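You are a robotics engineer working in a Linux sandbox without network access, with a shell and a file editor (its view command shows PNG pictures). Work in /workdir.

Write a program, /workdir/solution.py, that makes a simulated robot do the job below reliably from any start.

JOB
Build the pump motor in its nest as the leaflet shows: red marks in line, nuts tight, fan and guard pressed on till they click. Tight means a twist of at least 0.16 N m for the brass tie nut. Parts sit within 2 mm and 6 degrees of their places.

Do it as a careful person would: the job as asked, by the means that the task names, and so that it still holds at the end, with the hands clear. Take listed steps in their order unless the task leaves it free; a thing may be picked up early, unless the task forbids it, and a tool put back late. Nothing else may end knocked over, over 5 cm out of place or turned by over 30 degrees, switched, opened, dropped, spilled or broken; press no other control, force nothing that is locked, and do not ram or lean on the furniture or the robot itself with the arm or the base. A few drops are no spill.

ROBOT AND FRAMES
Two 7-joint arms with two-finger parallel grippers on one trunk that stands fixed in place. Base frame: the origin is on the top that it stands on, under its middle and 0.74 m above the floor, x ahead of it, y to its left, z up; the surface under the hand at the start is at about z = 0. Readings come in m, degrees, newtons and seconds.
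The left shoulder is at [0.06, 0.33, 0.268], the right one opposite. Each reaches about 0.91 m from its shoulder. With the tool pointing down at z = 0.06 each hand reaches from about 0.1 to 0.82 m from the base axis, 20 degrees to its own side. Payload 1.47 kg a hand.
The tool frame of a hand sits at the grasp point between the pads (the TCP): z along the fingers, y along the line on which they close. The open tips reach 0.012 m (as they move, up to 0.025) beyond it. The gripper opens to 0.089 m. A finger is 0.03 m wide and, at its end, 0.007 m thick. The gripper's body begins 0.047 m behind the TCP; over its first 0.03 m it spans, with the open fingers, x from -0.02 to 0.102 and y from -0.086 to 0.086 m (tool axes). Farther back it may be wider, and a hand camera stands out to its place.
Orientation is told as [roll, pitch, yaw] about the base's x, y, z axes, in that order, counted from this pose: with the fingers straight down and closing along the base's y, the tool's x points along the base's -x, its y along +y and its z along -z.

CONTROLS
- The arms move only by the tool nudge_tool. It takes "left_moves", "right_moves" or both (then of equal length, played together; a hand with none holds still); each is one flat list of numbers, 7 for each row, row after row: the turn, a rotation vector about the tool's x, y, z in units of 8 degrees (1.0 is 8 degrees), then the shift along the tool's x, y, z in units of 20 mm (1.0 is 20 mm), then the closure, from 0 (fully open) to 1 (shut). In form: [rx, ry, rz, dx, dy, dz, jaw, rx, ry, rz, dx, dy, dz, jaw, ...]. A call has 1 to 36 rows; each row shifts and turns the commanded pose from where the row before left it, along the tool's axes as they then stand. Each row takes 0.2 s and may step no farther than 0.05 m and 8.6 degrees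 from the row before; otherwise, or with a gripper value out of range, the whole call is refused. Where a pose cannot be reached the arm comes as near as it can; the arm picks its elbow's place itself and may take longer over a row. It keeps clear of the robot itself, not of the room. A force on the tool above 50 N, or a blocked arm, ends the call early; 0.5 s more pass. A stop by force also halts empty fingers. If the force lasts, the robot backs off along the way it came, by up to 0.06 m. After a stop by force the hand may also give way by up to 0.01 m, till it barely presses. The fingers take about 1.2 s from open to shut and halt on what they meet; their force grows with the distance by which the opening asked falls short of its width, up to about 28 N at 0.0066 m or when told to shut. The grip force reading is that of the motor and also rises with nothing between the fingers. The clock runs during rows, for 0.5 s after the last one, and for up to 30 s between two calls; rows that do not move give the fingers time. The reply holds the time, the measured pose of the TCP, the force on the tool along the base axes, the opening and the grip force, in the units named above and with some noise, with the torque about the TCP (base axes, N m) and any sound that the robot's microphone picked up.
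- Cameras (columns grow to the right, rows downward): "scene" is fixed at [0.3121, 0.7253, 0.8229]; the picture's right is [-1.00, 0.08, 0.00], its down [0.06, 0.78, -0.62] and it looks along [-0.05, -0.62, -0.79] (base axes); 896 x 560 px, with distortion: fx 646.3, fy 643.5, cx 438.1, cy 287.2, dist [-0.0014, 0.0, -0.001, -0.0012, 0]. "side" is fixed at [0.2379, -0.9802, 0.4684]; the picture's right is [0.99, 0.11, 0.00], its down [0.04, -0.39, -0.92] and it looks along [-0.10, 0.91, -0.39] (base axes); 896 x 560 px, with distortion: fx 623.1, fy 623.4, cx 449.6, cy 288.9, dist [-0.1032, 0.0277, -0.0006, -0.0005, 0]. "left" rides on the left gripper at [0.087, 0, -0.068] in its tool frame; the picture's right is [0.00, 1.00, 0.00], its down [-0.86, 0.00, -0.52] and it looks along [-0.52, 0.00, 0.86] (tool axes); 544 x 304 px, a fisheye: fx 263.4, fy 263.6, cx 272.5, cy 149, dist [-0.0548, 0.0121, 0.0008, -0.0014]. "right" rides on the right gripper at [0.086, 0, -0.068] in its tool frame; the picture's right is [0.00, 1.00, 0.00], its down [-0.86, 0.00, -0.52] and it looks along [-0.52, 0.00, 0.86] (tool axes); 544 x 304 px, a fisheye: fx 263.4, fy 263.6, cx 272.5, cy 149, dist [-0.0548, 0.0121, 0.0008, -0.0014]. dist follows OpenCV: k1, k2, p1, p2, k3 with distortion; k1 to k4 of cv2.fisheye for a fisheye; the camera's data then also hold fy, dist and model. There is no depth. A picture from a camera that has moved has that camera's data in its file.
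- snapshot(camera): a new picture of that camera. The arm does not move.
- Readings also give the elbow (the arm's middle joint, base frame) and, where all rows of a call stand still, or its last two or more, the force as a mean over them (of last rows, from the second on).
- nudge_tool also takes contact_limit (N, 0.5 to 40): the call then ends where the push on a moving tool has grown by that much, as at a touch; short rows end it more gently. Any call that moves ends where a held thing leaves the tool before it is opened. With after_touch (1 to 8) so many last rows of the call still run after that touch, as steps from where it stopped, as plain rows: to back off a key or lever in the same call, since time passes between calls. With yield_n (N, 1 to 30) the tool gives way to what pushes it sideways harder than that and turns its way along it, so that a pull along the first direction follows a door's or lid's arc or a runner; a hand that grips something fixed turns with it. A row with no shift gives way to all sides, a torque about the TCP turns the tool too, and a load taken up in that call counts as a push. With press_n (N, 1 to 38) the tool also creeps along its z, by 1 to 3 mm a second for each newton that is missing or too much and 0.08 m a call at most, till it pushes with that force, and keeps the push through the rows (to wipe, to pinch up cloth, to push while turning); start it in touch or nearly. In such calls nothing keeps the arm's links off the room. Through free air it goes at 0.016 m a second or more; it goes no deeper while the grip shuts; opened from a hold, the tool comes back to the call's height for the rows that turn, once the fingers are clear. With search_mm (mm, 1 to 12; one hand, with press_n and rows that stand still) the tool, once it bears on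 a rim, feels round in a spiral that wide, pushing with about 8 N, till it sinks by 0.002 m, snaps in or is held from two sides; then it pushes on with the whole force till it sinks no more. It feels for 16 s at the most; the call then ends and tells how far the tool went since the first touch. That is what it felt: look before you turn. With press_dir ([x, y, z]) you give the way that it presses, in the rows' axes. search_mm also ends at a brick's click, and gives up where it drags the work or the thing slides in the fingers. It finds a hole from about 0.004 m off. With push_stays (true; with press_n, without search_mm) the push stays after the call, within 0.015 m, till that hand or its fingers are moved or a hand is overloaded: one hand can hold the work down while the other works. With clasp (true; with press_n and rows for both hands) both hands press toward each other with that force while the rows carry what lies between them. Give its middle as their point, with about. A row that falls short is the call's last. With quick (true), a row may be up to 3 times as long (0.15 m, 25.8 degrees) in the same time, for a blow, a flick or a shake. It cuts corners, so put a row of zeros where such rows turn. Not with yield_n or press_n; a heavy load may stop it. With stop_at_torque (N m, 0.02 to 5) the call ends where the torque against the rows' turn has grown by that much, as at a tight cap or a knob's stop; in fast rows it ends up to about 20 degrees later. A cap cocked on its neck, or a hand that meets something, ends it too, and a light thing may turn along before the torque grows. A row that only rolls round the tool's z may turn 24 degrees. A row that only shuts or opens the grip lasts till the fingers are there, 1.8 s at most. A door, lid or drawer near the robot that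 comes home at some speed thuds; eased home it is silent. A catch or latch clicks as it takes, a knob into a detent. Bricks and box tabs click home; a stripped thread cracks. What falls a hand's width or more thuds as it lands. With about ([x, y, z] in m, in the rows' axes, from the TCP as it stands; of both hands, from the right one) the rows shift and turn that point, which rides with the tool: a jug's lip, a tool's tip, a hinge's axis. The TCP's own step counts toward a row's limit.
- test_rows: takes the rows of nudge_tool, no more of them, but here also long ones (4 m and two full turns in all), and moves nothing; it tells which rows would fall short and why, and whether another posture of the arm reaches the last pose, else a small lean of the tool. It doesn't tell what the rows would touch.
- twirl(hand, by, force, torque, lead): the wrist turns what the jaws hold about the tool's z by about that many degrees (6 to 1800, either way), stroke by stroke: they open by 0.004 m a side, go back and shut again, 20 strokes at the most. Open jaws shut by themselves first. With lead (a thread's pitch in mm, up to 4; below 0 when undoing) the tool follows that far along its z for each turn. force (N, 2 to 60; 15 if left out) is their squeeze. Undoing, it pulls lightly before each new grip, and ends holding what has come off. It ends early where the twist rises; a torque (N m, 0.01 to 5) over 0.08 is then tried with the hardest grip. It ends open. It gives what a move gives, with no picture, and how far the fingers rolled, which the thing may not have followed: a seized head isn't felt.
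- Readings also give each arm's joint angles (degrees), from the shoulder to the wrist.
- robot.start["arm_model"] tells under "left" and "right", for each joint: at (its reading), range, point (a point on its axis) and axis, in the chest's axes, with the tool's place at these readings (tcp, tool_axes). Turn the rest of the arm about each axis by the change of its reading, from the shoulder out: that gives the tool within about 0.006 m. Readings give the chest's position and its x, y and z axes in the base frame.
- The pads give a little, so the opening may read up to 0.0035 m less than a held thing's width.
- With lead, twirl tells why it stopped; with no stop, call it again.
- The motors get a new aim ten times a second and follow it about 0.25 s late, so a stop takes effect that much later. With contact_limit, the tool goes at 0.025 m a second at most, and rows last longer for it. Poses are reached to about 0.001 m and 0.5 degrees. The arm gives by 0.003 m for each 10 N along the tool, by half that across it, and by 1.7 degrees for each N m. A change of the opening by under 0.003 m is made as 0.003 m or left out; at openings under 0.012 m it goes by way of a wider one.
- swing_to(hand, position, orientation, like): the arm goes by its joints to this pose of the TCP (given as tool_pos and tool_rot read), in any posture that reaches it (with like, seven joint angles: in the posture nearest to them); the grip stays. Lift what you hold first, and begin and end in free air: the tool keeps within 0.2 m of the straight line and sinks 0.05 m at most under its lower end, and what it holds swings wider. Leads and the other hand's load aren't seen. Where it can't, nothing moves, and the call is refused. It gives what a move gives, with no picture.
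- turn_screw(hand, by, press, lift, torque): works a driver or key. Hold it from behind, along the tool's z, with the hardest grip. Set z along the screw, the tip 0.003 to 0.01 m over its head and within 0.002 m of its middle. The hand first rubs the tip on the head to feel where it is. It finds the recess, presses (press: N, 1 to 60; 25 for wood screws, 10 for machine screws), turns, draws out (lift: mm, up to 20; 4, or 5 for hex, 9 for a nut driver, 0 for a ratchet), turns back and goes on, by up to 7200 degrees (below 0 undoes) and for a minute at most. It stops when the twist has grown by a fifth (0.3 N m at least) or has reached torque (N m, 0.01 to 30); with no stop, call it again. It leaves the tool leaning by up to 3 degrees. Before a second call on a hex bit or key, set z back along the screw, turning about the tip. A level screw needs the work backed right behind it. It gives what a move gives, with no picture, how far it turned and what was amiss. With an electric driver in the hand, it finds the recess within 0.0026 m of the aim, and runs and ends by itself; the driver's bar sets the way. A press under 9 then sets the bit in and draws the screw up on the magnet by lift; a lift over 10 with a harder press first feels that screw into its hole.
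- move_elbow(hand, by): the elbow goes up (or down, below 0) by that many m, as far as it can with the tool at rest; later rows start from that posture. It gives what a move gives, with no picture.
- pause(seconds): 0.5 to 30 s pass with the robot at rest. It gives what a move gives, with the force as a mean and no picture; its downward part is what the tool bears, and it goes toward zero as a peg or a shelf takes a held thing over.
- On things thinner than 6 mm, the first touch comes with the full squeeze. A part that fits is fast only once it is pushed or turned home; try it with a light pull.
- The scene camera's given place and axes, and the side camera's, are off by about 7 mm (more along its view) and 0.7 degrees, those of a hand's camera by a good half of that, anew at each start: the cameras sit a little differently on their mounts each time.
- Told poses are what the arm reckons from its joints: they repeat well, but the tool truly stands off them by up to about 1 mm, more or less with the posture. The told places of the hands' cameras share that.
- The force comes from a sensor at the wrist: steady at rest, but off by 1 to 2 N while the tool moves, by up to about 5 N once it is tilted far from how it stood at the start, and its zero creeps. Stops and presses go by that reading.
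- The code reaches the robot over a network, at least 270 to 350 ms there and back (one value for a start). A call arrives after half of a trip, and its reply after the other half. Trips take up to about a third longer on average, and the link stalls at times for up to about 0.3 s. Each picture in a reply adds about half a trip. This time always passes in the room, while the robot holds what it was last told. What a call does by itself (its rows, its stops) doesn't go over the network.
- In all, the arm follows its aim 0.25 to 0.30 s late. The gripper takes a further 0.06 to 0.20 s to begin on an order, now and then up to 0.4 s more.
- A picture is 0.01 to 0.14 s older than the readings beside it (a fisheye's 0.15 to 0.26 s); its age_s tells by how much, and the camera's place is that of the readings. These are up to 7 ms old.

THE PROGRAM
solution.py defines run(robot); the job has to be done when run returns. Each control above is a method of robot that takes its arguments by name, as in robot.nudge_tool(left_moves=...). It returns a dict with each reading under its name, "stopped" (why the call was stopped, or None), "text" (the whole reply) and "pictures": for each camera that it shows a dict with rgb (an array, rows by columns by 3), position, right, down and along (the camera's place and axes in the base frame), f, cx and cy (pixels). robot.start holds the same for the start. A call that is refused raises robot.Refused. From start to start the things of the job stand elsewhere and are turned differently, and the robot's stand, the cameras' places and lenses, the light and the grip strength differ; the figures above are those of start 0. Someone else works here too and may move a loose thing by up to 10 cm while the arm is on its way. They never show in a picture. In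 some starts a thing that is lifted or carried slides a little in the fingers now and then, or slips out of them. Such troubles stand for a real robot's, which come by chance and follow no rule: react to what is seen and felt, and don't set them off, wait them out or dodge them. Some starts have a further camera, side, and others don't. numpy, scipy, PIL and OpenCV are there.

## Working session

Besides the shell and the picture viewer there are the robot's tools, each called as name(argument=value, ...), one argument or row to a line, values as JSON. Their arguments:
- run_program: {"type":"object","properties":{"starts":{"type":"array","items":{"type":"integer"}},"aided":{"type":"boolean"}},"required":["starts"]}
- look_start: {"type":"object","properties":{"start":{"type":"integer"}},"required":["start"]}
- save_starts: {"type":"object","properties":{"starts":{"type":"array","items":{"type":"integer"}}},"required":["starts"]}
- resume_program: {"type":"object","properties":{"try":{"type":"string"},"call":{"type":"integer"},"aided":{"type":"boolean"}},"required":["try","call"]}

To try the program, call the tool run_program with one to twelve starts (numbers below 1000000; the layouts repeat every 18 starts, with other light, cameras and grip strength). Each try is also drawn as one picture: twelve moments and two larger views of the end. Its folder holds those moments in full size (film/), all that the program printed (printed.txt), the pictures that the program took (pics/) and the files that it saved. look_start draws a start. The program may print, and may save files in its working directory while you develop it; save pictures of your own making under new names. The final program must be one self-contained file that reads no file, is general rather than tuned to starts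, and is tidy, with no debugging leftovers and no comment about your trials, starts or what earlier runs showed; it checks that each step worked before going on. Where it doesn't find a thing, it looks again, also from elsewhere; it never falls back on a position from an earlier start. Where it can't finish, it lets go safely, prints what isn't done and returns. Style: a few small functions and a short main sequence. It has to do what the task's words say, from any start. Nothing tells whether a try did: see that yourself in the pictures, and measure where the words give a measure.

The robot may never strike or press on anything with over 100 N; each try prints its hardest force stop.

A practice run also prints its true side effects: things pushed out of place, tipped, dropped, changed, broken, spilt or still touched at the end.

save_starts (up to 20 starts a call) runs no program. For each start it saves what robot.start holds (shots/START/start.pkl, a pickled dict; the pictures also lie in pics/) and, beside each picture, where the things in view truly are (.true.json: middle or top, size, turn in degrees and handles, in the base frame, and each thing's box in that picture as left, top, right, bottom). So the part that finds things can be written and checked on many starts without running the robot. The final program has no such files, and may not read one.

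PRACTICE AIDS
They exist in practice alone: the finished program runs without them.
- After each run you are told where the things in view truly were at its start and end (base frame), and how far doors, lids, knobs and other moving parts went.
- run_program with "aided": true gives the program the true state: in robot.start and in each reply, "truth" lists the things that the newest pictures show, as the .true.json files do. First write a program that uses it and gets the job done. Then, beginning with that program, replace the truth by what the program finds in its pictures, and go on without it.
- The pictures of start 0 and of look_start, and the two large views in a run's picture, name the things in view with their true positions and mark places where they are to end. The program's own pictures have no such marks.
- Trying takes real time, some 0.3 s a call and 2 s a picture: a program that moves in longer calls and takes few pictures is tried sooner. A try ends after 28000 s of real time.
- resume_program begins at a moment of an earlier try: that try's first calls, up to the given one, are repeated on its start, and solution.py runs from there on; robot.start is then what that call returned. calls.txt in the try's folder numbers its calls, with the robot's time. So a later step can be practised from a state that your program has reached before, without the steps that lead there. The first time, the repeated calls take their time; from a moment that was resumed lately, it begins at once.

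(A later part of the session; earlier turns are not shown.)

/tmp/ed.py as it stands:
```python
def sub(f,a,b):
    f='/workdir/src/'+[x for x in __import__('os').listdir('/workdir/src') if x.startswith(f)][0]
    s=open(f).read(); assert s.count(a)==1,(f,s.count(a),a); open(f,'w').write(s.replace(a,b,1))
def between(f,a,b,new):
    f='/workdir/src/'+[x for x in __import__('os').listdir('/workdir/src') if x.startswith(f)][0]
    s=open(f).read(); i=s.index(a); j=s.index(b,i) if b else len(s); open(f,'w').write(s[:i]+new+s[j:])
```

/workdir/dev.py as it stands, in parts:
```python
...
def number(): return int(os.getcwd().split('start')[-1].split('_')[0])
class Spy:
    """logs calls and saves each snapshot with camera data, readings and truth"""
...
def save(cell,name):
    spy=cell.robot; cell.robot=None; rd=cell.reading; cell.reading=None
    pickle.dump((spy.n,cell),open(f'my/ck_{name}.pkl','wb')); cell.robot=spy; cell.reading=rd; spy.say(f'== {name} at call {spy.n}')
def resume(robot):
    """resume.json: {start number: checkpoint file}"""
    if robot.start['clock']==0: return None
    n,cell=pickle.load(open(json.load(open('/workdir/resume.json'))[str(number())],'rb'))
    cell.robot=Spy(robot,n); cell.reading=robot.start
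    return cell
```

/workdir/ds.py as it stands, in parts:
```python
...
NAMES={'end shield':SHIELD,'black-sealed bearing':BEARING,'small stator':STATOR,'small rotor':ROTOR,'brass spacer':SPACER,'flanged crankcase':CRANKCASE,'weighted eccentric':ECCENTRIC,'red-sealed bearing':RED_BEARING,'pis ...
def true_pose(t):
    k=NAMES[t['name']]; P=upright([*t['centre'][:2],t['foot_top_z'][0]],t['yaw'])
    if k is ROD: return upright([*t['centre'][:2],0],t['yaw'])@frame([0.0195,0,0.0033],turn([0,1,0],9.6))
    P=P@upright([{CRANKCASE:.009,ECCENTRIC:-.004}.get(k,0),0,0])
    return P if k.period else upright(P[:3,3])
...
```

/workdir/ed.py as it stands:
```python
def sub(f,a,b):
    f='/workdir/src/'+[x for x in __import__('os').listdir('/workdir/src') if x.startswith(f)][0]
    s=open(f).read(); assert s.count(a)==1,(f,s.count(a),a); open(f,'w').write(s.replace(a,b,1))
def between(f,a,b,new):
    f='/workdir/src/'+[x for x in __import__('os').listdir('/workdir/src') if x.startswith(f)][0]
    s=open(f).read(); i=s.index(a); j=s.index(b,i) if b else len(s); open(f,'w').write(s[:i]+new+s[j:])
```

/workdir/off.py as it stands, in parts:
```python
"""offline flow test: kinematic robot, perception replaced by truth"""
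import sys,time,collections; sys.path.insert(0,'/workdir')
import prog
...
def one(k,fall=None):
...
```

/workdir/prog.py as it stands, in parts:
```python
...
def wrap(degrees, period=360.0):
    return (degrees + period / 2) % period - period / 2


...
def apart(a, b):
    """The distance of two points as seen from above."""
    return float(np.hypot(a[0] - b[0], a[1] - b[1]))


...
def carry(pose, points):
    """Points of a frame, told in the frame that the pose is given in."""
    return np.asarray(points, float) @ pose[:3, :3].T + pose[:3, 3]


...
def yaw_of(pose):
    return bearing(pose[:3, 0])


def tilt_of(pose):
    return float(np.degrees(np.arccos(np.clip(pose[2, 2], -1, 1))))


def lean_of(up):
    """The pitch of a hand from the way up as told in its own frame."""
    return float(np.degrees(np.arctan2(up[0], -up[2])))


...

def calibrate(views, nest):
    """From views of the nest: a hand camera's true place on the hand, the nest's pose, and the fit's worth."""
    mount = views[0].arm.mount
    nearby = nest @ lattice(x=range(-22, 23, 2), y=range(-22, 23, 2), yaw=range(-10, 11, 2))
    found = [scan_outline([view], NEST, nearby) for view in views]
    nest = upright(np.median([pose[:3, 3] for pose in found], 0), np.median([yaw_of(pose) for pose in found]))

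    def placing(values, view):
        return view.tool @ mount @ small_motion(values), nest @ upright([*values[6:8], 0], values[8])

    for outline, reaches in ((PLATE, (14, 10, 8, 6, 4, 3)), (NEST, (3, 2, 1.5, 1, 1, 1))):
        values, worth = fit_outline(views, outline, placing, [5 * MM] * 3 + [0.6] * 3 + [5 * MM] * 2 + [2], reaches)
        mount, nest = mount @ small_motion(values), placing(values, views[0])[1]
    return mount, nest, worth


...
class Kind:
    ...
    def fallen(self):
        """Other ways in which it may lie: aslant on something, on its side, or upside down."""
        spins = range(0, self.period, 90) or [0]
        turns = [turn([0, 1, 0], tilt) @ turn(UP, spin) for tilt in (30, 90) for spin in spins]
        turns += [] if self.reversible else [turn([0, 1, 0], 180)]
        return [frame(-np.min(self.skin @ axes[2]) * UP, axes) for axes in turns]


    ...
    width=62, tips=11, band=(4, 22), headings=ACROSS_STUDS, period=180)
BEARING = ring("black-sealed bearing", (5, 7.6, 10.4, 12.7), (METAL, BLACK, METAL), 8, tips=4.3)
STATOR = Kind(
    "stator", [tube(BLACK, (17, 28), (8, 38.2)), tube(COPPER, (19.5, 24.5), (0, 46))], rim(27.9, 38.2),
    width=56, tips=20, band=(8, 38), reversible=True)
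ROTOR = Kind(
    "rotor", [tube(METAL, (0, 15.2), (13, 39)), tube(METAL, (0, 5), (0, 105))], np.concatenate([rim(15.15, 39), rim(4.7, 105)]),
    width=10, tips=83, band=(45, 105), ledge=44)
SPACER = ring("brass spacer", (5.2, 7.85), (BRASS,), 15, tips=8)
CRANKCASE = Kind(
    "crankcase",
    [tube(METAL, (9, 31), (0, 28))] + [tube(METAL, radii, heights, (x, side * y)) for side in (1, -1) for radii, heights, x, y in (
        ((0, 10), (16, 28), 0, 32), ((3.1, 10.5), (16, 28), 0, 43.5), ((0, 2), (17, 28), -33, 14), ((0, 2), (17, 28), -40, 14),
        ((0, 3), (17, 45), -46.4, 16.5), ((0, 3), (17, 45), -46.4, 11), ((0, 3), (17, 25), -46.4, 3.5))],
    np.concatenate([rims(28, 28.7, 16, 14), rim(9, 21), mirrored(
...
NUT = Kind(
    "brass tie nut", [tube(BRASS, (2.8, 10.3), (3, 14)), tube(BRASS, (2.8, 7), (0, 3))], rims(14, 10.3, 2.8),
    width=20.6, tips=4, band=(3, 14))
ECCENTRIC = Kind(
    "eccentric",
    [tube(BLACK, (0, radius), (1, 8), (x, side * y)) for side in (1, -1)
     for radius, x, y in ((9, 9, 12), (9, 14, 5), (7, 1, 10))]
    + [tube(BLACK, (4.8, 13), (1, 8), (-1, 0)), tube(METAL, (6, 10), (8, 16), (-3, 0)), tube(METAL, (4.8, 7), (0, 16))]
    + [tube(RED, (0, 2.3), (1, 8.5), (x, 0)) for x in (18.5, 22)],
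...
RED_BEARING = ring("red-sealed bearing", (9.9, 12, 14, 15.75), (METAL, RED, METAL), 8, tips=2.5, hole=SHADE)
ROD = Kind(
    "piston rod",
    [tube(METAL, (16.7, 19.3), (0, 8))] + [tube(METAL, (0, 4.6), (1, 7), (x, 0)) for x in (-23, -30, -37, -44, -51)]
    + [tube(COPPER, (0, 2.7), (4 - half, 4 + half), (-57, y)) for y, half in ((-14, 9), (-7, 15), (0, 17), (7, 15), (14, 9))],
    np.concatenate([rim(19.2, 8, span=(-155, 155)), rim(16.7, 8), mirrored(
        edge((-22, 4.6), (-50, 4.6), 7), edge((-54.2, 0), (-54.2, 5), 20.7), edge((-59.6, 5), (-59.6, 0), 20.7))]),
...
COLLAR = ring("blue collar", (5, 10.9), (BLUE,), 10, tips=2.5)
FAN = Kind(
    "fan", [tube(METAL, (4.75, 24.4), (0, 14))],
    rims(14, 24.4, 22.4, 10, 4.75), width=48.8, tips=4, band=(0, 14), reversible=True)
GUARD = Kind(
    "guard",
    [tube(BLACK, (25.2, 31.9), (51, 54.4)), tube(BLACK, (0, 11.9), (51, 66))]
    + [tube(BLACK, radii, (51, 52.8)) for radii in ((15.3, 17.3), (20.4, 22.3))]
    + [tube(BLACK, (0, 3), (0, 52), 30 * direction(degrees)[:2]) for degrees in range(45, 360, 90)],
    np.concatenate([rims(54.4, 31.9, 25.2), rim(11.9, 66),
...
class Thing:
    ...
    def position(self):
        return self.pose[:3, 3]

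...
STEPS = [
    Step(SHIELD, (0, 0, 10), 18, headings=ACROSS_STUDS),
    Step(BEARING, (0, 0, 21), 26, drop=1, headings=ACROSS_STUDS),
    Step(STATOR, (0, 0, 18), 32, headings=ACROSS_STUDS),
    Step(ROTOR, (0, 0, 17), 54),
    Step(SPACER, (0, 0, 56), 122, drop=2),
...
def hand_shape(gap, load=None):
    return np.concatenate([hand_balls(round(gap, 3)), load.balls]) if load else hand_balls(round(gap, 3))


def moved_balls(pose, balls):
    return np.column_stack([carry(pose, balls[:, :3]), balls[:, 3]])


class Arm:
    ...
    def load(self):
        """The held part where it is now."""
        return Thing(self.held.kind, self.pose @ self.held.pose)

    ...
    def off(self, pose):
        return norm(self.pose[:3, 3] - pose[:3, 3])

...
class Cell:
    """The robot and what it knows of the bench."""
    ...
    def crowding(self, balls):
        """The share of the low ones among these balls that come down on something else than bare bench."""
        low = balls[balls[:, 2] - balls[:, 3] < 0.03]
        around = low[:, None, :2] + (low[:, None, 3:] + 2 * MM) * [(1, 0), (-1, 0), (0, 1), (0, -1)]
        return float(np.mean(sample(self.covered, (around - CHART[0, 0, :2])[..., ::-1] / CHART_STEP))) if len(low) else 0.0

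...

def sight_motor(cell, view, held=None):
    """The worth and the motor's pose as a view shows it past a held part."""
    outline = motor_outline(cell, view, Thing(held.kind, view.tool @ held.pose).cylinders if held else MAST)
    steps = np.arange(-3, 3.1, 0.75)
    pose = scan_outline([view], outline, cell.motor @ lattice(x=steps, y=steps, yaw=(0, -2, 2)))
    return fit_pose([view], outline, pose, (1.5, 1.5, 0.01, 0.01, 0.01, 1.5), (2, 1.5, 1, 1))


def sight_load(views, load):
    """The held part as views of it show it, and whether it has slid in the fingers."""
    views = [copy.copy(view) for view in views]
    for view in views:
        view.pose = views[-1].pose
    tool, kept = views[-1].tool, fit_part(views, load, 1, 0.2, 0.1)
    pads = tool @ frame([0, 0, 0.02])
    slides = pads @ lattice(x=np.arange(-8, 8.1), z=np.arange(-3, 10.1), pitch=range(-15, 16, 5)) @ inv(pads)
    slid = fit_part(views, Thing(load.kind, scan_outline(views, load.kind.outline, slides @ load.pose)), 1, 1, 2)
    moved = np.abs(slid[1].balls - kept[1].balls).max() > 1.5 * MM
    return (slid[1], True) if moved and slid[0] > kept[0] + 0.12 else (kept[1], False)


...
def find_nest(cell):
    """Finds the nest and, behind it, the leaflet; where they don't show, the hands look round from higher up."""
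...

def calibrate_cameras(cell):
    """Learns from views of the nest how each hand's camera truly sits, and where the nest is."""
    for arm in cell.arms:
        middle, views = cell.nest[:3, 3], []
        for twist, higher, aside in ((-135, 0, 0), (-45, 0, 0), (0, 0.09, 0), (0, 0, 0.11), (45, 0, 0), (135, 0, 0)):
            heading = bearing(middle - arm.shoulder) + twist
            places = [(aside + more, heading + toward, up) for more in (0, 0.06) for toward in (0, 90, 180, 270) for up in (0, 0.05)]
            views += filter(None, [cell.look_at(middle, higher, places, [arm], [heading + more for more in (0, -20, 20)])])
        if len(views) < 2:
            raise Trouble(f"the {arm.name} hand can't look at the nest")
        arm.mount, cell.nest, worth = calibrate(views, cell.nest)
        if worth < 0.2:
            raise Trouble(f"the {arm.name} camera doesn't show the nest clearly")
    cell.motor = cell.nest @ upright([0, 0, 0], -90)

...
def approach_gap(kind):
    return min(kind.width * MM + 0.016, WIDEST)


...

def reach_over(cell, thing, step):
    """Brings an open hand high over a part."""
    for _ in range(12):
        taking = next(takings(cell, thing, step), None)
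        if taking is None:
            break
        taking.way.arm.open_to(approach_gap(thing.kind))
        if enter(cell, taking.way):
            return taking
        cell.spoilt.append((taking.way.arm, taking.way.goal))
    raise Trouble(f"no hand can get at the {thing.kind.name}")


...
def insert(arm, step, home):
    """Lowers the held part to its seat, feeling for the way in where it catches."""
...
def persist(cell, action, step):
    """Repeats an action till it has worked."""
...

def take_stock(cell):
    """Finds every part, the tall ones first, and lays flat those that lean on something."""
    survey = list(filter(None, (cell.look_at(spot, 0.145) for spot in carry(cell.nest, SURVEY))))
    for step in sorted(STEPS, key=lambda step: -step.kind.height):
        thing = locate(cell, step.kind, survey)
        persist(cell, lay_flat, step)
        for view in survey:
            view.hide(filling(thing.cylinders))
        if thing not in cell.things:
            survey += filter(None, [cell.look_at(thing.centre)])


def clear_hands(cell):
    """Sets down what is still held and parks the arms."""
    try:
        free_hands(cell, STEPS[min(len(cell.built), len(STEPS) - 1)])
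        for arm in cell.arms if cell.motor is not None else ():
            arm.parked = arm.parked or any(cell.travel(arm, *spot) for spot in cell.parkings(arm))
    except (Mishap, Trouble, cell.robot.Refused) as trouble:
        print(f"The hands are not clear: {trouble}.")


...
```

```bash
cd /workdir; cat > /tmp/t4.py <<'EOF'
import sys; sys.path.insert(0,'/workdir')
from off import *
import off
off.LIMIT=70
def job(a):
    k,name,i=a; kind=getattr(prog,name); s=one(k,((kind,),i)); tag=kind.name.split()[-1][:3]
    return f'{k} {name} {i} tilt{tilt_of(kind.fallen[i]):.0f} '+s.split()[1]+' '+' '.join(w for w in s.split() if w.startswith(tag+':'))+' '+(s[s.index('TROUBLE'):] if 'TROUBLE' in s else '')
J=[]
for name in 'SHIELD BEARING STATOR ROTOR SPACER CRANKCASE NUT ECCENTRIC RED_BEARING ROD COLLAR FAN GUARD'.split():
    kind=getattr(prog,name)
    for i,p in enumerate(kind.fallen):
        if tilt_of(p)>60: J.append((len(J)%2*8+9,name,i))
from multiprocessing import Pool
for r in Pool(2).imap(job,J): print(r[:200],flush=True)
EOF
time OMP_NUM_THREADS=1 timeout 560 python /tmp/t4.py
```

```text
9 SHIELD 2 tilt90 4s  TROUBLE no hand can get at the end shield
17 SHIELD 3 tilt90 34s shi:r*2/15 shi:r*2/-0 shi:r*2/-0 shi:r*2/-0 shi:r*2/-0 shi:r*2/-0 shi:r*2/-0 shi:r*2/-0 shi:r*2/-0 shi:r*2/-0 shi:r*2/-0 shi:r*2/-0 shi:r*2/-0 shi:r*2/-0 TROUBLE the end shield 
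9 SHIELD 4 tilt180 30s shi:r*2/-30 shi:r*2/0 shi:r*2/-0 shi:r*2/-0 shi:r*2/0 shi:r*2/0 shi:r*2/0 shi:r*2/0 shi:r*2/0 shi:r*2/0 shi:r*2/0 shi:r*2/0 shi:r*2/0 shi:r*2/0 TROUBLE the end shield can't be h
17 BEARING 1 tilt90 7s bea:r*1/-20 bea:l bea:l*1/-20 bea:r bea:r 
9 STATOR 1 tilt90 8s sta:l*1/-30 sta:r 
17 ROTOR 1 tilt90 7s rot:r*2/0 rot:r*1/-30 rot:l 
9 ROTOR 2 tilt180 8s rot:l*2/60 rot:r*1/50 rot:r 
17 SPACER 1 tilt90 71s spa:r*2/0 spa:r*2/0 spa:r*2/0 spa:r*2/0 spa:r*2/0 spa:r*2/0 spa:r*2/0 spa:r*2/0 spa:r*2/0 TROUBLE TIMEOUT in persist>free_hands>set_aside>puttings>takings>grasps>grasp_of
9 CRANKCASE 4 tilt90 5s  TROUBLE no hand can get at the crankcase
17 CRANKCASE 5 tilt90 7s cra:l*2/10b24s80 cra:l*1/-35 cra:l 
9 CRANKCASE 6 tilt90 5s  TROUBLE no hand can get at the crankcase
17 CRANKCASE 7 tilt90 7s cra:l*2/10b9s80 cra:l*1/-35 cra:l 
9 CRANKCASE 8 tilt180 5s  TROUBLE no hand can get at the crankcase
17 NUT 1 tilt90 7s nut:l*1/-20 nut:r nut:r*1/-20 nut:l 
9 NUT 2 tilt180 5s  TROUBLE no hand can get at the brass tie nut
17 ECCENTRIC 4 tilt90 6s ecc:r*1/-20 ecc:l 
9 ECCENTRIC 5 tilt90 7s ecc:l*1/-20 ecc:r 
17 ECCENTRIC 6 tilt90 63s ecc:r*2/0 ecc:r*2/0 ecc:r*2/0 ecc:r*2/0 ecc:r*2/0 ecc:r*2/-0 ecc:r*2/-0 ecc:r*2/-0 ecc:r*2/-0 ecc:r*2/-0 ecc:r*2/-0 ecc:r*2/0 ecc:r*2/-0 ecc:r*2/-0 TROUBLE the eccentric can'
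9 ECCENTRIC 7 tilt90 8s ecc:l*1/-20 ecc:r 
17 ECCENTRIC 8 tilt180 6s  TROUBLE no hand can get at the eccentric
9 RED_BEARING 1 tilt90 8s bea:r*1/10b16s80 bea:r bea:l*1/-10 bea:l bea:l*1/-20 bea:r 
17 ROD 4 tilt90 7s rod:r*1/-40 rod:r 
9 ROD 5 tilt90 7s  TROUBLE no hand can get at the piston rod
17 ROD 6 tilt90 7s rod:r*1/-40 rod:l 
9 ROD 7 tilt90 7s  TROUBLE no hand can get at the piston rod
17 COLLAR 1 tilt90 7s col:r*1/-20 col:l 
9 FAN 1 tilt90 9s fan:r*1/-20 fan:l 
17 GUARD 1 tilt90 7s gua:l*1/-30 gua:r 
9 GUARD 2 tilt180 9s  TROUBLE no hand can get at the guard
real	3m6.563s
user	6m3.765s
sys	0m0.856s
```

```bash
cd /workdir
cp /tmp/t4.py tfall.py
cat > wrap.py <<'EOF'
"""development wrapper: logs what prog.py does, with the truth beside it when aided"""
import os,sys,time,json,pickle,traceback,numpy as np
import prog
from prog import *
from dev import Spy,number
from ds import NAMES,true_pose
KINDS={k.name:k for k in NAMES.values()}
class P(pickle.Pickler):
    def persistent_id(s,o): return o.name if isinstance(o,Kind) else None
class U(pickle.Unpickler):
    def persistent_load(s,i): return KINDS[i]
def short(k): return k.name.replace('-sealed bearing','').split()[-1][:5]
def save(cell,name):
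    spy,rd=cell.robot,cell.reading; cell.robot=cell.reading=None
    P(open(f'my/ck_{name}.pkl','wb')).dump((spy.n,cell)); cell.robot,cell.reading=spy,rd; spy.say(f'== {name} at call {spy.n} cpu {time.process_time():.0f}')
def patch(spy,cell,soft=()):
    say=spy.say; known={}
    def err(t):
        if t is None: return ''
        s=f'{short(t.kind)} [{t.position[0]*1e3:.1f} {t.position[1]*1e3:.1f} {t.position[2]*1e3:.1f}] y{yaw_of(t.pose):.0f} t{tilt_of(t.pose):.0f}'
        T=[x for x in spy.seen if NAMES.get(x['name']) is t.kind]
        if not T: return s
        x=min(T,key=lambda x:apart(x['centre'],t.centre)); Q=true_pose(x); d=(t.position-Q[:3,3])*1e3
        return s+f" ERR {d[0]:.1f},{d[1]:.1f},{d[2]:.1f}"+(f" y{wrap(yaw_of(t.pose)-yaw_of(Q),t.kind.period):.1f}" if t.kind.period else '')+(f" truetilt {x['tilt']} c{x['centre']}" if x['tilt']>2 and not(t.kind is ROD and x['tilt']<12) else '')
    def hook(name,before=None,after=None):
        f=getattr(prog,name)
        def g(*a,**k):
            if before: before(*a,**k)
            r=f(*a,**k)
            if after:
                o=after(r,*a,**k)
                if o is not None: return o
            return r
        setattr(prog,name,g)
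    def tag(s): spy.tag=s.replace(' ','')
    hook('calibrate_cameras',lambda c:(say('nest',c.nest[:2,3].round(3),round(yaw_of(c.nest)),'leaflet',c.leaflet[:2,3].round(3),round(yaw_of(c.leaflet))),tag('cal')))
    hook('calibrate',after=lambda r,V,N:say('CAL',len(V),r[1][:2,3].round(4),round(yaw_of(r[1]),1),round(r[2],2)))
    hook('take_stock',lambda c:(save(c,'stock'),tag('survey')))
    hook('inspect',lambda c,k,s:tag('insp'+short(k)),lambda r,c,k,s:say('INSPECT',short(k),s[:2].round(3),f'{r[0]:.2f}',err(r[1])))
    hook('locate',after=lambda r,*a:say('LOCATED',err(r)))
    hook('confirm',lambda c,t,f:say('CONFIRM',f'{f[0]:.2f}',err(f[1])))
    hook('take',lambda c,t,s:tag('take'+short(t.kind)),lambda r,c,t,s:say('TAKEN',r.way.arm.name,err(r.way.arm.load)))
    hook('reach_over',after=lambda r,c,t,s:say('OVER',short(t.kind),r.way.arm.name,'rank',r.rank,'lean',round(lean_of(r.way.goal[2,:3])),'heading',round(yaw_of(r.way.goal)),'crowd',round(c.crowding(moved_balls(r.way.goal,hand_shape(approach_gap(t.kind)))),2)))
    hook('set_aside',lambda c,a,s:tag('aside'+short(s.kind)))
    hook('line_up',lambda c,a,s:tag('line'+short(s.kind)))
    hook('sight_load',after=lambda r,V,l:say('LOAD',r[1],((r[0].position-l.position)*1e3).round(1),err(r[0])))
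    hook('sight_motor',after=lambda r,c,v,h=None:say('MOTOR',f'{r[0]:.2f}',((r[1]-c.motor)[:2,3]*1e3).round(1),round(yaw_of(r[1])-yaw_of(c.motor),1)))
    hook('insert',lambda a,s,h:(tag('seat'+short(s.kind)),say('HOME',(h[:3,3]*1e3).round(1))) and None)
    def after_seated(r,c,v,s):
        out=[]
        for t in spy.seen:
            if t['name'] in NAMES and apart(t['centre'],c.motor[:3,3])<0.06:
                q=carry(inv(c.motor),true_pose(t)[:3,3] if t['name']!='piston rod' else t['centre'])*1e3
                out.append(f"{short(NAMES[t['name']])} {q[0]:.1f},{q[1]:.1f} z{t['foot_top_z'][0]*1e3:.0f} y{wrap(t['yaw']-yaw_of(c.motor)):.0f} t{t['tilt']}")
        say('SEATED',short(s.kind),r,'TRUE','; '.join(out))
        if 'seated' in soft: return True
    hook('seated',after=after_seated)
    hook('persist',lambda c,a,s:save(c,f's{STEPS.index(s)}') if a is prog.fit else None)
    hook('clear_hands',lambda c:save(c,'end'))
    def pr(*a): say('PRINT',*a); print(*a)
    prog.print=pr
def main(robot,soft=(),steps=None):
    name='new'
    if robot.start['clock']>0:
        name=json.load(open('/workdir/resume.json'))[str(number())]
        n,cell=U(open(name,'rb')).load(); spy=cell.robot=Spy(robot,n); cell.reading=robot.start
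    else:
        spy=Spy(robot); cell=Cell(spy)
    patch(spy,cell,soft)
    try:
        if name=='new': prog.find_nest(cell); prog.calibrate_cameras(cell)
        if name=='new' or 'stock' in name: prog.take_stock(cell)
        for step in STEPS[len(cell.built):steps]: prog.persist(cell,prog.fit,step)
        prog.print('built')
    except (Trouble,Mishap,robot.Refused) as t: prog.print('STOPPED',t,len(cell.built))
    except Exception: spy.say(traceback.format_exc()); raise
    prog.clear_hands(cell)
EOF
cat > solution.py <<'EOF'
import sys; sys.path.insert(0,'/workdir')
import wrap
def run(robot): wrap.main(robot,soft=('seated',))
EOF
python -c "import solution"
```

```text
(no output)
```

run_program(
  starts=[0,4,7],
  aided=true,
)

```text
start 0: the program ran to its end; ended at 1272 s after 707 calls; force stops 0; side effects: none; picture: runs/016_start0/film.png
truly, at the start (base frame, m): end shield middle [0.269, 0.192, 0.039], turned -180.0 degrees; black-sealed bearing middle [0.226, 0.32, 0.004], turned -42.0 degrees; black-sealed bearing middle [0.314, 0.334, 0.004], turned 141.0 degrees; small stator middle [0.408, 0.412, 0.023], turned -8.0 degrees; small rotor middle [0.349, 0.119, 0.053], turned 116.0 degrees; brass spacer middle [0.168, 0.384, 0.008], turned -127.0 degrees; flanged crankcase middle [0.106, 0.085, 0.023], turned -82.0 degrees; weighted eccentric middle [0.264, -0.411, 0.008], turned 167.0 degrees; red-sealed bearing middle [0.235, -0.261, 0.004], turned 129.0 degrees; piston rod middle [0.178, -0.459, 0.01], turned -143.0 degrees; blue collar middle [0.327, -0.168, 0.005], turned -54.0 degrees; brass tie nut middle [0.031, -0.24, 0.007], turned -6.0 degrees; brass tie nut middle [0.134, -0.105, 0.007], turned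 -85.0 degrees; white fan middle [0.38, -0.003, 0.007], turned -35.0 degrees; four-legged guard middle [0.116, 0.196, 0.033], turned 159.0 degrees; pump motor leaflet middle [0.595, 0.134, 0.133], turned -77.0 degrees
truly, at the end (base frame, m): end shield middle [0.256, 0.041, 0.049], turned -89.0 degrees; black-sealed bearing middle [0.226, 0.32, 0.004], turned -42.0 degrees; black-sealed bearing middle [0.256, 0.041, 0.025], turned 142.0 degrees; small stator middle [0.256, 0.041, 0.041], turned -96.0 degrees; small rotor middle [0.256, 0.041, 0.07], turned 117.0 degrees; brass spacer middle [0.256, 0.04, 0.064], turned 160.0 degrees; flanged crankcase middle [0.104, 0.09, 0.023], turned -82.0 degrees; weighted eccentric middle [0.264, -0.411, 0.008], turned 167.0 degrees; red-sealed bearing middle [0.235, -0.261, 0.004], turned 129.0 degrees; piston rod middle [0.178, -0.459, 0.01], turned -143.0 degrees; blue collar middle [0.327, -0.168, 0.005], turned -54.0 degrees; brass tie nut middle [0.031, -0.24, 0.007], turned -6.0 degrees; brass tie nut middle [0.134, -0.105, 0.007], turned -85.0 degrees; white fan middle [0.38, -0.003, 0.007], turned -35.0 degrees; four-legged guard middle [0.116, 0.196, 0.033], turned 159.0 degrees; electric cross screwdriver middle [0.261, -1.06, 0.159], turned -90.0 degrees
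Trying again: the stator slid in the fingers.
Trying again: the stator lies otherwise than it seemed.
Trying again: the stator slid in the fingers.
Trying again: the stator lies otherwise than it seemed.
Trying again: the stator slid in the fingers.
Trying again: the stator lies otherwise than it seemed.
Trying again: the fingers didn't close on the crankcase.
Trying again: the fingers didn't close on the crankcase.
Trying again: the fingers didn't close on the crankcase.
Trying again: the fingers didn't close on the crankcase.
Trying again: the fingers didn't close on the crankcase.
Trying again: the fingers didn't close on the crankcase.
Trying again: the fingers didn't close on the crankcase.
Trying again: the fingers didn't close on the crankcase.
Trying again: the fingers didn't close on the crankcase.
Trying again: the fingers didn't close on the crankcase.
Trying again: the fingers didn't close on the crankcase.
Trying again: the fingers didn't close on the crankcase.
Trying again: the fingers didn't close on the crankcase.
Trying again: the fingers didn't close on the crankcase.
STOPPED the crankcase can't be handled 5

start 4: the program ran to its end; ended at 309 s after 152 calls; force stops 0; side effects: none; picture: runs/016_start4/film.png
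truly, at the start (base frame, m): end shield middle [0.341, 0.565, 0.039], turned -8.0 degrees; black-sealed bearing middle [0.24, 0.511, 0.004], turned 180.0 degrees; black-sealed bearing middle [0.293, 0.157, 0.004], turned -78.0 degrees; small stator middle [0.235, 0.314, 0.023], turned -102.0 degrees; small rotor middle [0.308, 0.34, 0.053], turned -55.0 degrees; brass spacer middle [0.033, 0.429, 0.008], turned -3.0 degrees; flanged crankcase middle [0.051, -0.126, 0.023], turned 153.0 degrees; weighted eccentric middle [0.189, 0.026, 0.015], turned -120.0 degrees; red-sealed bearing middle [0.317, -0.029, 0.004], turned -120.0 degrees; piston rod middle [0.265, -0.302, 0.011], turned 10.0 degrees; blue collar middle [0.182, -0.329, 0.005], turned 11.0 degrees; brass tie nut middle [0.203, 0.218, 0.007], turned -10.0 degrees; brass tie nut middle [0.092, 0.077, 0.007], turned -152.0 degrees; white fan middle [0.325, 0.452, 0.007], turned 69.0 degrees; four-legged guard middle [0.012, 0.179, 0.033], turned -53.0 degrees; pump motor leaflet middle [0.539, 0.096, 0.133], turned -74.0 degrees
truly, at the end (base frame, m): end shield middle [0.341, 0.565, 0.039], turned -8.0 degrees; black-sealed bearing middle [0.24, 0.511, 0.004], turned 180.0 degrees; black-sealed bearing middle [0.293, 0.157, 0.004], turned -78.0 degrees; small stator middle [0.235, 0.314, 0.023], turned -102.0 degrees; small rotor middle [0.308, 0.34, 0.053], turned -55.0 degrees; brass spacer middle [0.033, 0.429, 0.008], turned -3.0 degrees; flanged crankcase middle [0.051, -0.126, 0.023], turned 153.0 degrees; weighted eccentric middle [0.189, 0.026, 0.015], turned -120.0 degrees; red-sealed bearing middle [0.317, -0.029, 0.004], turned -120.0 degrees; piston rod middle [0.265, -0.302, 0.011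], turned 10.0 degrees; blue collar middle [0.182, -0.329, 0.005], turned 11.0 degrees; brass tie nut middle [0.203, 0.218, 0.007], turned -10.0 degrees; brass tie nut middle [0.092, 0.077, 0.007], turned -152.0 degrees; white fan middle [0.325, 0.452, 0.007], turned 69.0 degrees; four-legged guard middle [0.012, 0.179, 0.033], turned -53.0 degrees; electric cross screwdriver middle [0.211, -1.01, 0.159], turned -90.0 degrees
Trying again: the eccentric lies otherwise than it seemed.
STOPPED no hand can get at the eccentric 0

start 7: the program ran to its end; ended at 1356 s after 792 calls; force stops 0; side effects: none; picture: runs/016_start7/film.png
truly, at the start (base frame, m): end shield middle [0.478, 0.267, 0.039], turned 118.0 degrees; black-sealed bearing middle [0.207, -0.053, 0.004], turned -168.0 degrees; black-sealed bearing middle [0.254, 0.346, 0.004], turned 140.0 degrees; small stator middle [0.246, 0.166, 0.023], turned -140.0 degrees; small rotor middle [0.079, 0.039, 0.053], turned 126.0 degrees; brass spacer middle [0.032, 0.123, 0.008], turned 42.0 degrees; flanged crankcase middle [0.414, -0.294, 0.023], turned 34.0 degrees; weighted eccentric middle [0.289, -0.222, 0.015], turned 155.0 degrees; red-sealed bearing middle [0.394, -0.091, 0.004], turned -44.0 degrees; piston rod middle [0.277, -0.415, 0.01], turned -90.0 degrees; blue collar middle [0.152, -0.297, 0.005], turned 119.0 degrees; brass tie nut middle [0.485, -0.411, 0.007], turned -156.0 degrees; brass tie nut middle [0.157, -0.212, 0.007], turned 17.0 degrees; white fan middle [0.134, -0.089, 0.007], turned 27.0 degrees; four-legged guard middle [0.427, 0.043, 0.033], turned -37.0 degrees; pump motor leaflet middle [0.605, -0.13, 0.133], turned -91.0 degrees
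truly, at the end (base frame, m): end shield middle [0.254, -0.16, 0.049], turned 90.0 degrees; black-sealed bearing middle [0.254, -0.16, 0.025], turned -105.0 degrees; black-sealed bearing middle [0.254, 0.346, 0.004], turned 140.0 degrees; small stator middle [0.255, -0.16, 0.041], turned -64.0 degrees; small rotor middle [0.254, -0.16, 0.07], turned 170.0 degrees; brass spacer middle [0.255, -0.161, 0.064], turned 101.0 degrees; flanged crankcase middle [0.406, -0.298, 0.023], turned 33.0 degrees; weighted eccentric middle [0.268, -0.007, 0.008], turned 114.0 degrees; red-sealed bearing middle [0.394, -0.091, 0.004], turned -44.0 degrees; piston rod middle [0.277, -0.415, 0.01], turned -90.0 degrees; blue collar middle [0.152, -0.297, 0.005], turned 119.0 degrees; brass tie nut middle [0.485, -0.411, 0.007], turned -156.0 degrees; brass tie nut middle [0.157, -0.212, 0.007], turned 17.0 degrees; white fan middle [0.134, -0.089, 0.007], turned 27.0 degrees; four-legged guard middle [0.427, 0.043, 0.033], turned -37.0 degrees
Trying again: the stator is not where it was.
Trying again: the stator slid in the fingers.
Trying again: the stator is not where it was.
Trying again: the stator slid in the fingers.
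Trying again: the stator lies otherwise than it seemed.
Trying again: the stator slid in the fingers.
Trying again: the stator lies otherwise than it seemed.
Trying again: the stator slid in the fingers.
Trying again: the stator is not where it was.
Trying again: the stator slid in the fingers.
Trying again: the stator is not where it was.
Trying again: the fingers didn't close on the crankcase.
Trying again: the fingers didn't close on the crankcase.
Trying again: the fingers didn't close on the crankcase.
Trying again: the fingers didn't close on the crankcase.
Trying again: the fingers didn't close on the crankcase.
Trying again: the fingers didn't close on the crankcase.
Trying again: the fingers didn't close on the crankcase.
Trying again: the fingers didn't close on the crankcase.
Trying again: the fingers didn't close on the crankcase.
Trying again: the fingers didn't close on the crankcase.
Trying again: the fingers didn't close on the crankcase.
Trying again: the fingers didn't close on the crankcase.
Trying again: the fingers didn't close on the crankcase.
Trying again: the fingers didn't close on the crankcase.
STOPPED the crankcase can't be handled 5
```

```bash
cd /workdir; cat > ev.sh <<'EOF'
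# usage: ev.sh run [from [to]]   events only
if [ -n "$2" ]; then sed -n "/^== $2 at/,/^== ${3:-zzz} at/p" runs/$1/log.txt; else cat runs/$1/log.txt; fi | grep -v '^[0-9]' | cut -c1-${W:-200}
EOF
sh ev.sh 016_start0 | head -120
```

```text
nest [0.275 0.045] -2 leaflet [0.597 0.133] 15
CAL 6 [0.2556 0.0395] 0.9 0.79
CAL 6 [0.2549 0.0404] 0.0 0.79
== stock at call 42 cpu 5
- swing_to REFUSED it found no way there; nothing moved {'position': [0.36, -0.33, 0.38], 'like': [0.045, -33.25, 0.0, 121.996, -0.004, 91.254, 0.023]}
- swing_to REFUSED it found no way there; nothing moved {'position': [0.342, -0.227, 0.38], 'like': [20.045, -33.25, 0.0, 121.996, -0.004, 91.254, 0.023]}
- swing_to REFUSED it found no way there; nothing moved {'position': [0.36, -0.33, 0.38], 'like': [0.045, -33.25, 0.0, 121.996, -0.004, 91.254, 0.023]}
- swing_to REFUSED it found no way there; nothing moved {'position': [0.342, -0.227, 0.38], 'like': [20.045, -33.25, 0.0, 121.996, -0.004, 91.254, 0.023]}
- swing_to REFUSED it found no way there; nothing moved {'position': [0.29, -0.137, 0.38], 'like': [40.045, -33.25, 0.0, 121.996, -0.004, 91.254, 0.023]}
- swing_to REFUSED it found no way there; nothing moved {'position': [0.36, -0.33, 0.38], 'like': [0.045, -33.25, 0.0, 121.996, -0.004, 91.254, 0.023]}
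INSPECT rotor [0.346 0.12 ] 1.67 rotor [348.9 119.2 0.0] y-0 t0 ERR -0.1,0.2,0.0
LOCATED rotor [348.9 119.2 0.0] y-0 t0 ERR -0.1,0.2,0.0
INSPECT shiel [0.269 0.191] 1.25 shiel [269.2 192.4 -0.0] y0 t0 ERR 0.2,0.4,-0.0 y0.4
LOCATED shiel [269.2 192.4 -0.0] y0 t0 ERR 0.2,0.4,-0.0 y0.4
INSPECT guard [0.116 0.194] 1.27 guard [115.8 196.0 0.0] y69 t0 ERR -0.2,-0.0,0.0 y0.1
LOCATED guard [115.8 196.0 0.0] y69 t0 ERR -0.2,-0.0,0.0 y0.1
INSPECT stato [0.409 0.413] 1.40 stato [408.2 412.2 -0.1] y-0 t0 ERR 0.2,0.2,-0.1
LOCATED stato [408.2 412.2 -0.1] y-0 t0 ERR 0.2,0.2,-0.1
INSPECT crank [0.107 0.075] 1.43 crank [106.7 76.3 0.1] y98 t0 ERR -0.5,0.2,0.1 y179.8
LOCATED crank [106.7 76.3 0.1] y98 t0 ERR -0.5,0.2,0.1 y179.8
INSPECT rod [ 0.162 -0.471] 1.41 rod [163.1 -469.9 3.3] y-143 t10 ERR 0.7,0.9,0.0 y-0.5
LOCATED rod [163.1 -469.9 3.3] y-143 t10 ERR 0.7,0.9,0.0 y-0.5
INSPECT eccen [ 0.268 -0.413] 1.74 eccen [267.8 -411.7 -0.0] y167 t0 ERR -0.1,0.2,-0.0 y-0.3
LOCATED eccen [267.8 -411.7 -0.0] y167 t0 ERR -0.1,0.2,-0.0 y-0.3
INSPECT space [0.171 0.381] 1.62 space [167.4 384.0 0.0] y0 t0 ERR -0.6,-0.0,0.0
LOCATED space [167.4 384.0 0.0] y0 t0 ERR -0.6,-0.0,0.0
INSPECT nut [ 0.133 -0.105] 1.79 nut [134.0 -105.5 -0.0] y0 t0 ERR -0.0,-0.5,-0.0
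LOCATED nut [134.0 -105.5 -0.0] y0 t0 ERR -0.0,-0.5,-0.0
- swing_to REFUSED it found no way there; nothing moved {'position': [0.033, -0.155, 0.143], 'like': [90.616, -1.535, 0.0, 148.976, -17.295, 1.126, 17.833]}
- swing_to REFUSED it found no way there; nothing moved {'position': [0.054, -0.158, 0.144], 'like': [89.701, -0.393, 0.0, 140.765, 48.874, 19.545, -74.015]}
- swing_to REFUSED it found no way there; nothing moved {'position': [0.033, -0.151, 0.204], 'like': [93.123, -11.075, 0.0, 145.243, -5.281, 16.656, 7.794]}
INSPECT nut [ 0.033 -0.243] 1.78 nut [31.5 -240.1 -0.0] y-0 t0 ERR 0.5,-0.1,-0.0
LOCATED nut [31.5 -240.1 -0.0] y-0 t0 ERR 0.5,-0.1,-0.0
INSPECT fan [ 0.379 -0.003] 1.62 fan [380.5 -3.3 -0.0] y0 t0 ERR 0.5,-0.3,-0.0
LOCATED fan [380.5 -3.3 -0.0] y0 t0 ERR 0.5,-0.3,-0.0
INSPECT colla [ 0.327 -0.167] 1.80 colla [327.4 -167.5 -0.0] y-0 t0 ERR 0.4,0.5,-0.0
LOCATED colla [327.4 -167.5 -0.0] y-0 t0 ERR 0.4,0.5,-0.0
INSPECT black [0.225 0.32 ] 1.84 black [226.8 321.0 0.0] y0 t0 ERR 0.8,1.0,0.0
LOCATED black [226.8 321.0 0.0] y0 t0 ERR 0.8,1.0,0.0
INSPECT black [0.314 0.335] 1.84 black [314.4 335.1 0.0] y0 t0 ERR 0.4,1.1,0.0
LOCATED black [314.4 335.1 0.0] y0 t0 ERR 0.4,1.1,0.0
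INSPECT red [ 0.235 -0.261] 1.40 red [235.5 -261.2 0.0] y0 t0 ERR 0.5,-0.2,0.0
LOCATED red [235.5 -261.2 0.0] y0 t0 ERR 0.5,-0.2,0.0
== s0 at call 150 cpu 30
OVER shiel left rank 0 lean 0 heading -90 crowd 0.0
CONFIRM 1.23 shiel [269.4 191.8 -0.1] y1 t0 ERR 0.4,-0.2,-0.1 y1.4
CONFIRM 1.18 shiel [269.5 191.7 0.0] y2 t0 ERR 0.5,-0.3,0.0 y1.5
TAKEN left shiel [269.1 192.2 140.7] y2 t0 ERR 0.1,0.2,-0.3 y1.6
LOAD False [ 0.4 -0.3  0.2] shiel [255.0 39.8 42.9] y90 t0 ERR 1.0,-0.2,-0.1 y0.6
MOTOR 0.76 [0.8 0.1] 0.9
MOTOR 0.39 [ 0.7 -0.9] 0.2
HOME [254.8  40.3  41. ]
MOTOR 0.66 [1.  0.1] 0.9
SEATED shiel True TRUE shiel -0.1,-1.6 z10 y-1 t0
== s1 at call 181 cpu 31
OVER black left rank 0 lean 0 heading 0 crowd 0.0
CONFIRM 1.72 black [314.1 334.7 0.1] y0 t0 ERR 0.1,0.7,0.1
CONFIRM 1.70 black [314.2 334.4 -0.1] y0 t0 ERR 0.2,0.4,-0.1
TAKEN left black [314.4 334.5 132.4] y0 t0 ERR 0.4,0.5,0.4
LOAD False [-0.7 -0.5  0.1] black [254.4 40.1 109.9] y0 t0 ERR 0.4,-0.9,-0.1
MOTOR 0.66 [-0.7  1.4] 0.2
MOTOR 0.48 [-0.9  0.6] 0.3
HOME [255.4  41.5  50.4]
MOTOR 0.66 [ 0.7 -1.5] 0.1
SEATED black True TRUE shiel 1.9,0.1 z10 y-1 t0; black 1.9,0.1 z21 y-130 t0
== s2 at call 212 cpu 31
OVER stato left rank 0 lean 0 heading 0 crowd 0.0
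CONFIRM 0.91 stato [408.7 412.5 -0.1] y-0 t0 ERR 0.7,0.5,-0.1
CONFIRM 0.80 stato [408.2 412.1 -0.0] y-0 t0 ERR 0.2,0.1,-0.0
TAKEN left stato [408.2 412.9 132.7] y0 t0 ERR -0.8,0.9,0.7
LOAD True [-8.5 -0.5 -2.2] stato [246.8 39.9 106.8] y1 t0 ERR -8.2,-0.1,-2.2
PRINT Trying again: the stator slid in the fingers.
OVER stato right rank 0 lean 0 heading 37 crowd 0.0
CONFIRM 0.87 stato [396.0 -105.1 -0.0] y-53 t0 ERR 1.0,1.9,-0.0
CONFIRM 0.87 stato [394.8 -106.5 0.1] y-53 t0 ERR -0.2,0.5,0.1
PRINT Trying again: the stator lies otherwise than it seemed.
OVER stato right rank 0 lean 0 heading 37 crowd 0.04
CONFIRM 0.80 stato [394.8 -106.7 0.1] y-53 t0 ERR -0.2,0.3,0.1
CONFIRM 0.81 stato [394.9 -106.7 0.2] y-53 t0 ERR -0.1,0.3,0.2
TAKEN right stato [395.5 -106.8 132.5] y-53 t0 ERR -0.5,0.2,0.5
LOAD True [-9.3 -0.5 -2.6] stato [244.6 40.5 106.7] y-89 t1 ERR -9.4,-0.5,-2.3
PRINT Trying again: the stator slid in the fingers.
OVER stato right rank 0 lean 0 heading 48 crowd 0.0
CONFIRM 0.90 stato [276.6 -92.2 -0.0] y-42 t0 ERR -0.4,0.8,-0.0
CONFIRM 0.92 stato [276.4 -92.5 -0.1] y-42 t0 ERR -0.6,0.5,-0.1
PRINT Trying again: the stator lies otherwise than it seemed.
OVER stato right rank 0 lean 0 heading 48 crowd 0.03
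CONFIRM 0.87 stato [276.7 -92.3 -0.2] y-42 t0 ERR -0.3,0.7,-0.2
CONFIRM 0.88 stato [276.4 -92.5 -0.1] y-42 t0 ERR -0.6,0.5,-0.1
TAKEN right stato [277.9 -92.8 132.8] y-42 t0 ERR -0.1,0.2,-0.2
LOAD True [-8.9  0.4 -1.7] stato [246.0 41.6 107.5] y-89 t0 ERR -9.0,0.6,-1.5
PRINT Trying again: the stator slid in the fingers.
OVER stato right rank 0 lean 0 heading 38 crowd 0.0
CONFIRM 0.89 stato [367.9 -94.4 -0.0] y-52 t0 ERR -0.1,0.6,-0.0
CONFIRM 0.90 stato [367.4 -94.6 0.0] y-52 t0 ERR -0.6,0.4,0.0
PRINT Trying again: the stator lies otherwise than it seemed.
OVER stato right rank 0 lean 0 heading 38 crowd 0.06
CONFIRM 0.80 stato [367.4 -94.7 0.0] y-52 t0 ERR -0.6,0.3,0.0
CONFIRM 0.82 stato [367.2 -94.7 0.1] y-52 t0 ERR -0.8,0.3,0.1
TAKEN right stato [367.3 -95.1 133.7] y-52 t0 ERR 0.3,-0.1,0.7
LOAD False [-0.9  0.4  0. ] stato [253.6 41.5 109.5] y-89 t0 ERR -1.4,0.5,0.5
MOTOR 0.68 [-0.2 -1.5] -0.8
MOTOR 0.56 [-0.6 -1.7] -0.5
HOME [255.1  39.   60.1]
MOTOR 0.42 [0.7 2. ] 0.8
SEATED stato True TRUE shiel -1.7,1.6 z10 y1 t0; black -1.7,0.6 z21 y-128 t0; stato -1.7,1.6 z18 y-6 t0
== s3 at call 382 cpu 34
OVER rotor right rank 0 lean 0 heading 60 crowd 0.0
CONFIRM 1.48 rotor [349.1 119.9 0.0] y-0 t0 ERR 0.1,0.9,0.0
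CONFIRM 1.39 rotor [348.8 119.4 0.1] y-0 t0 ERR -0.2,0.4,0.1
TAKEN right rotor [348.0 118.6 132.3] y0 t0 ERR 0.0,0.6,0.3
LOAD False [-0.2 -0.1 -0.1] rotor [253.9 39.1 109.4] y0 t0 ERR -1.1,0.1,0.4
MOTOR 0.46 [1.2 1.7] 0.9
MOTOR 0.53 [0.8 2.2] 0.9
HOME [255.7  41.3 125.9]
MOTOR 0.46 [-0.1  0.3] -0.1
SEATED rotor True TRUE shiel 0.3,0.6 z10 y-0 t0; black 0.3,0.6 z21 y-129 t0; stato 0.3,0.6 z18 y-7 t0; rotor 0.3,0.6 z17 y-154 t0
== s4 at call 413 cpu 35
OVER space left rank 1 lean -30 heading 15 crowd 0.0
CONFIRM 1.65 space [168.1 385.1 -0.0] y0 t0 ERR 0.1,1.1,-0.0
```

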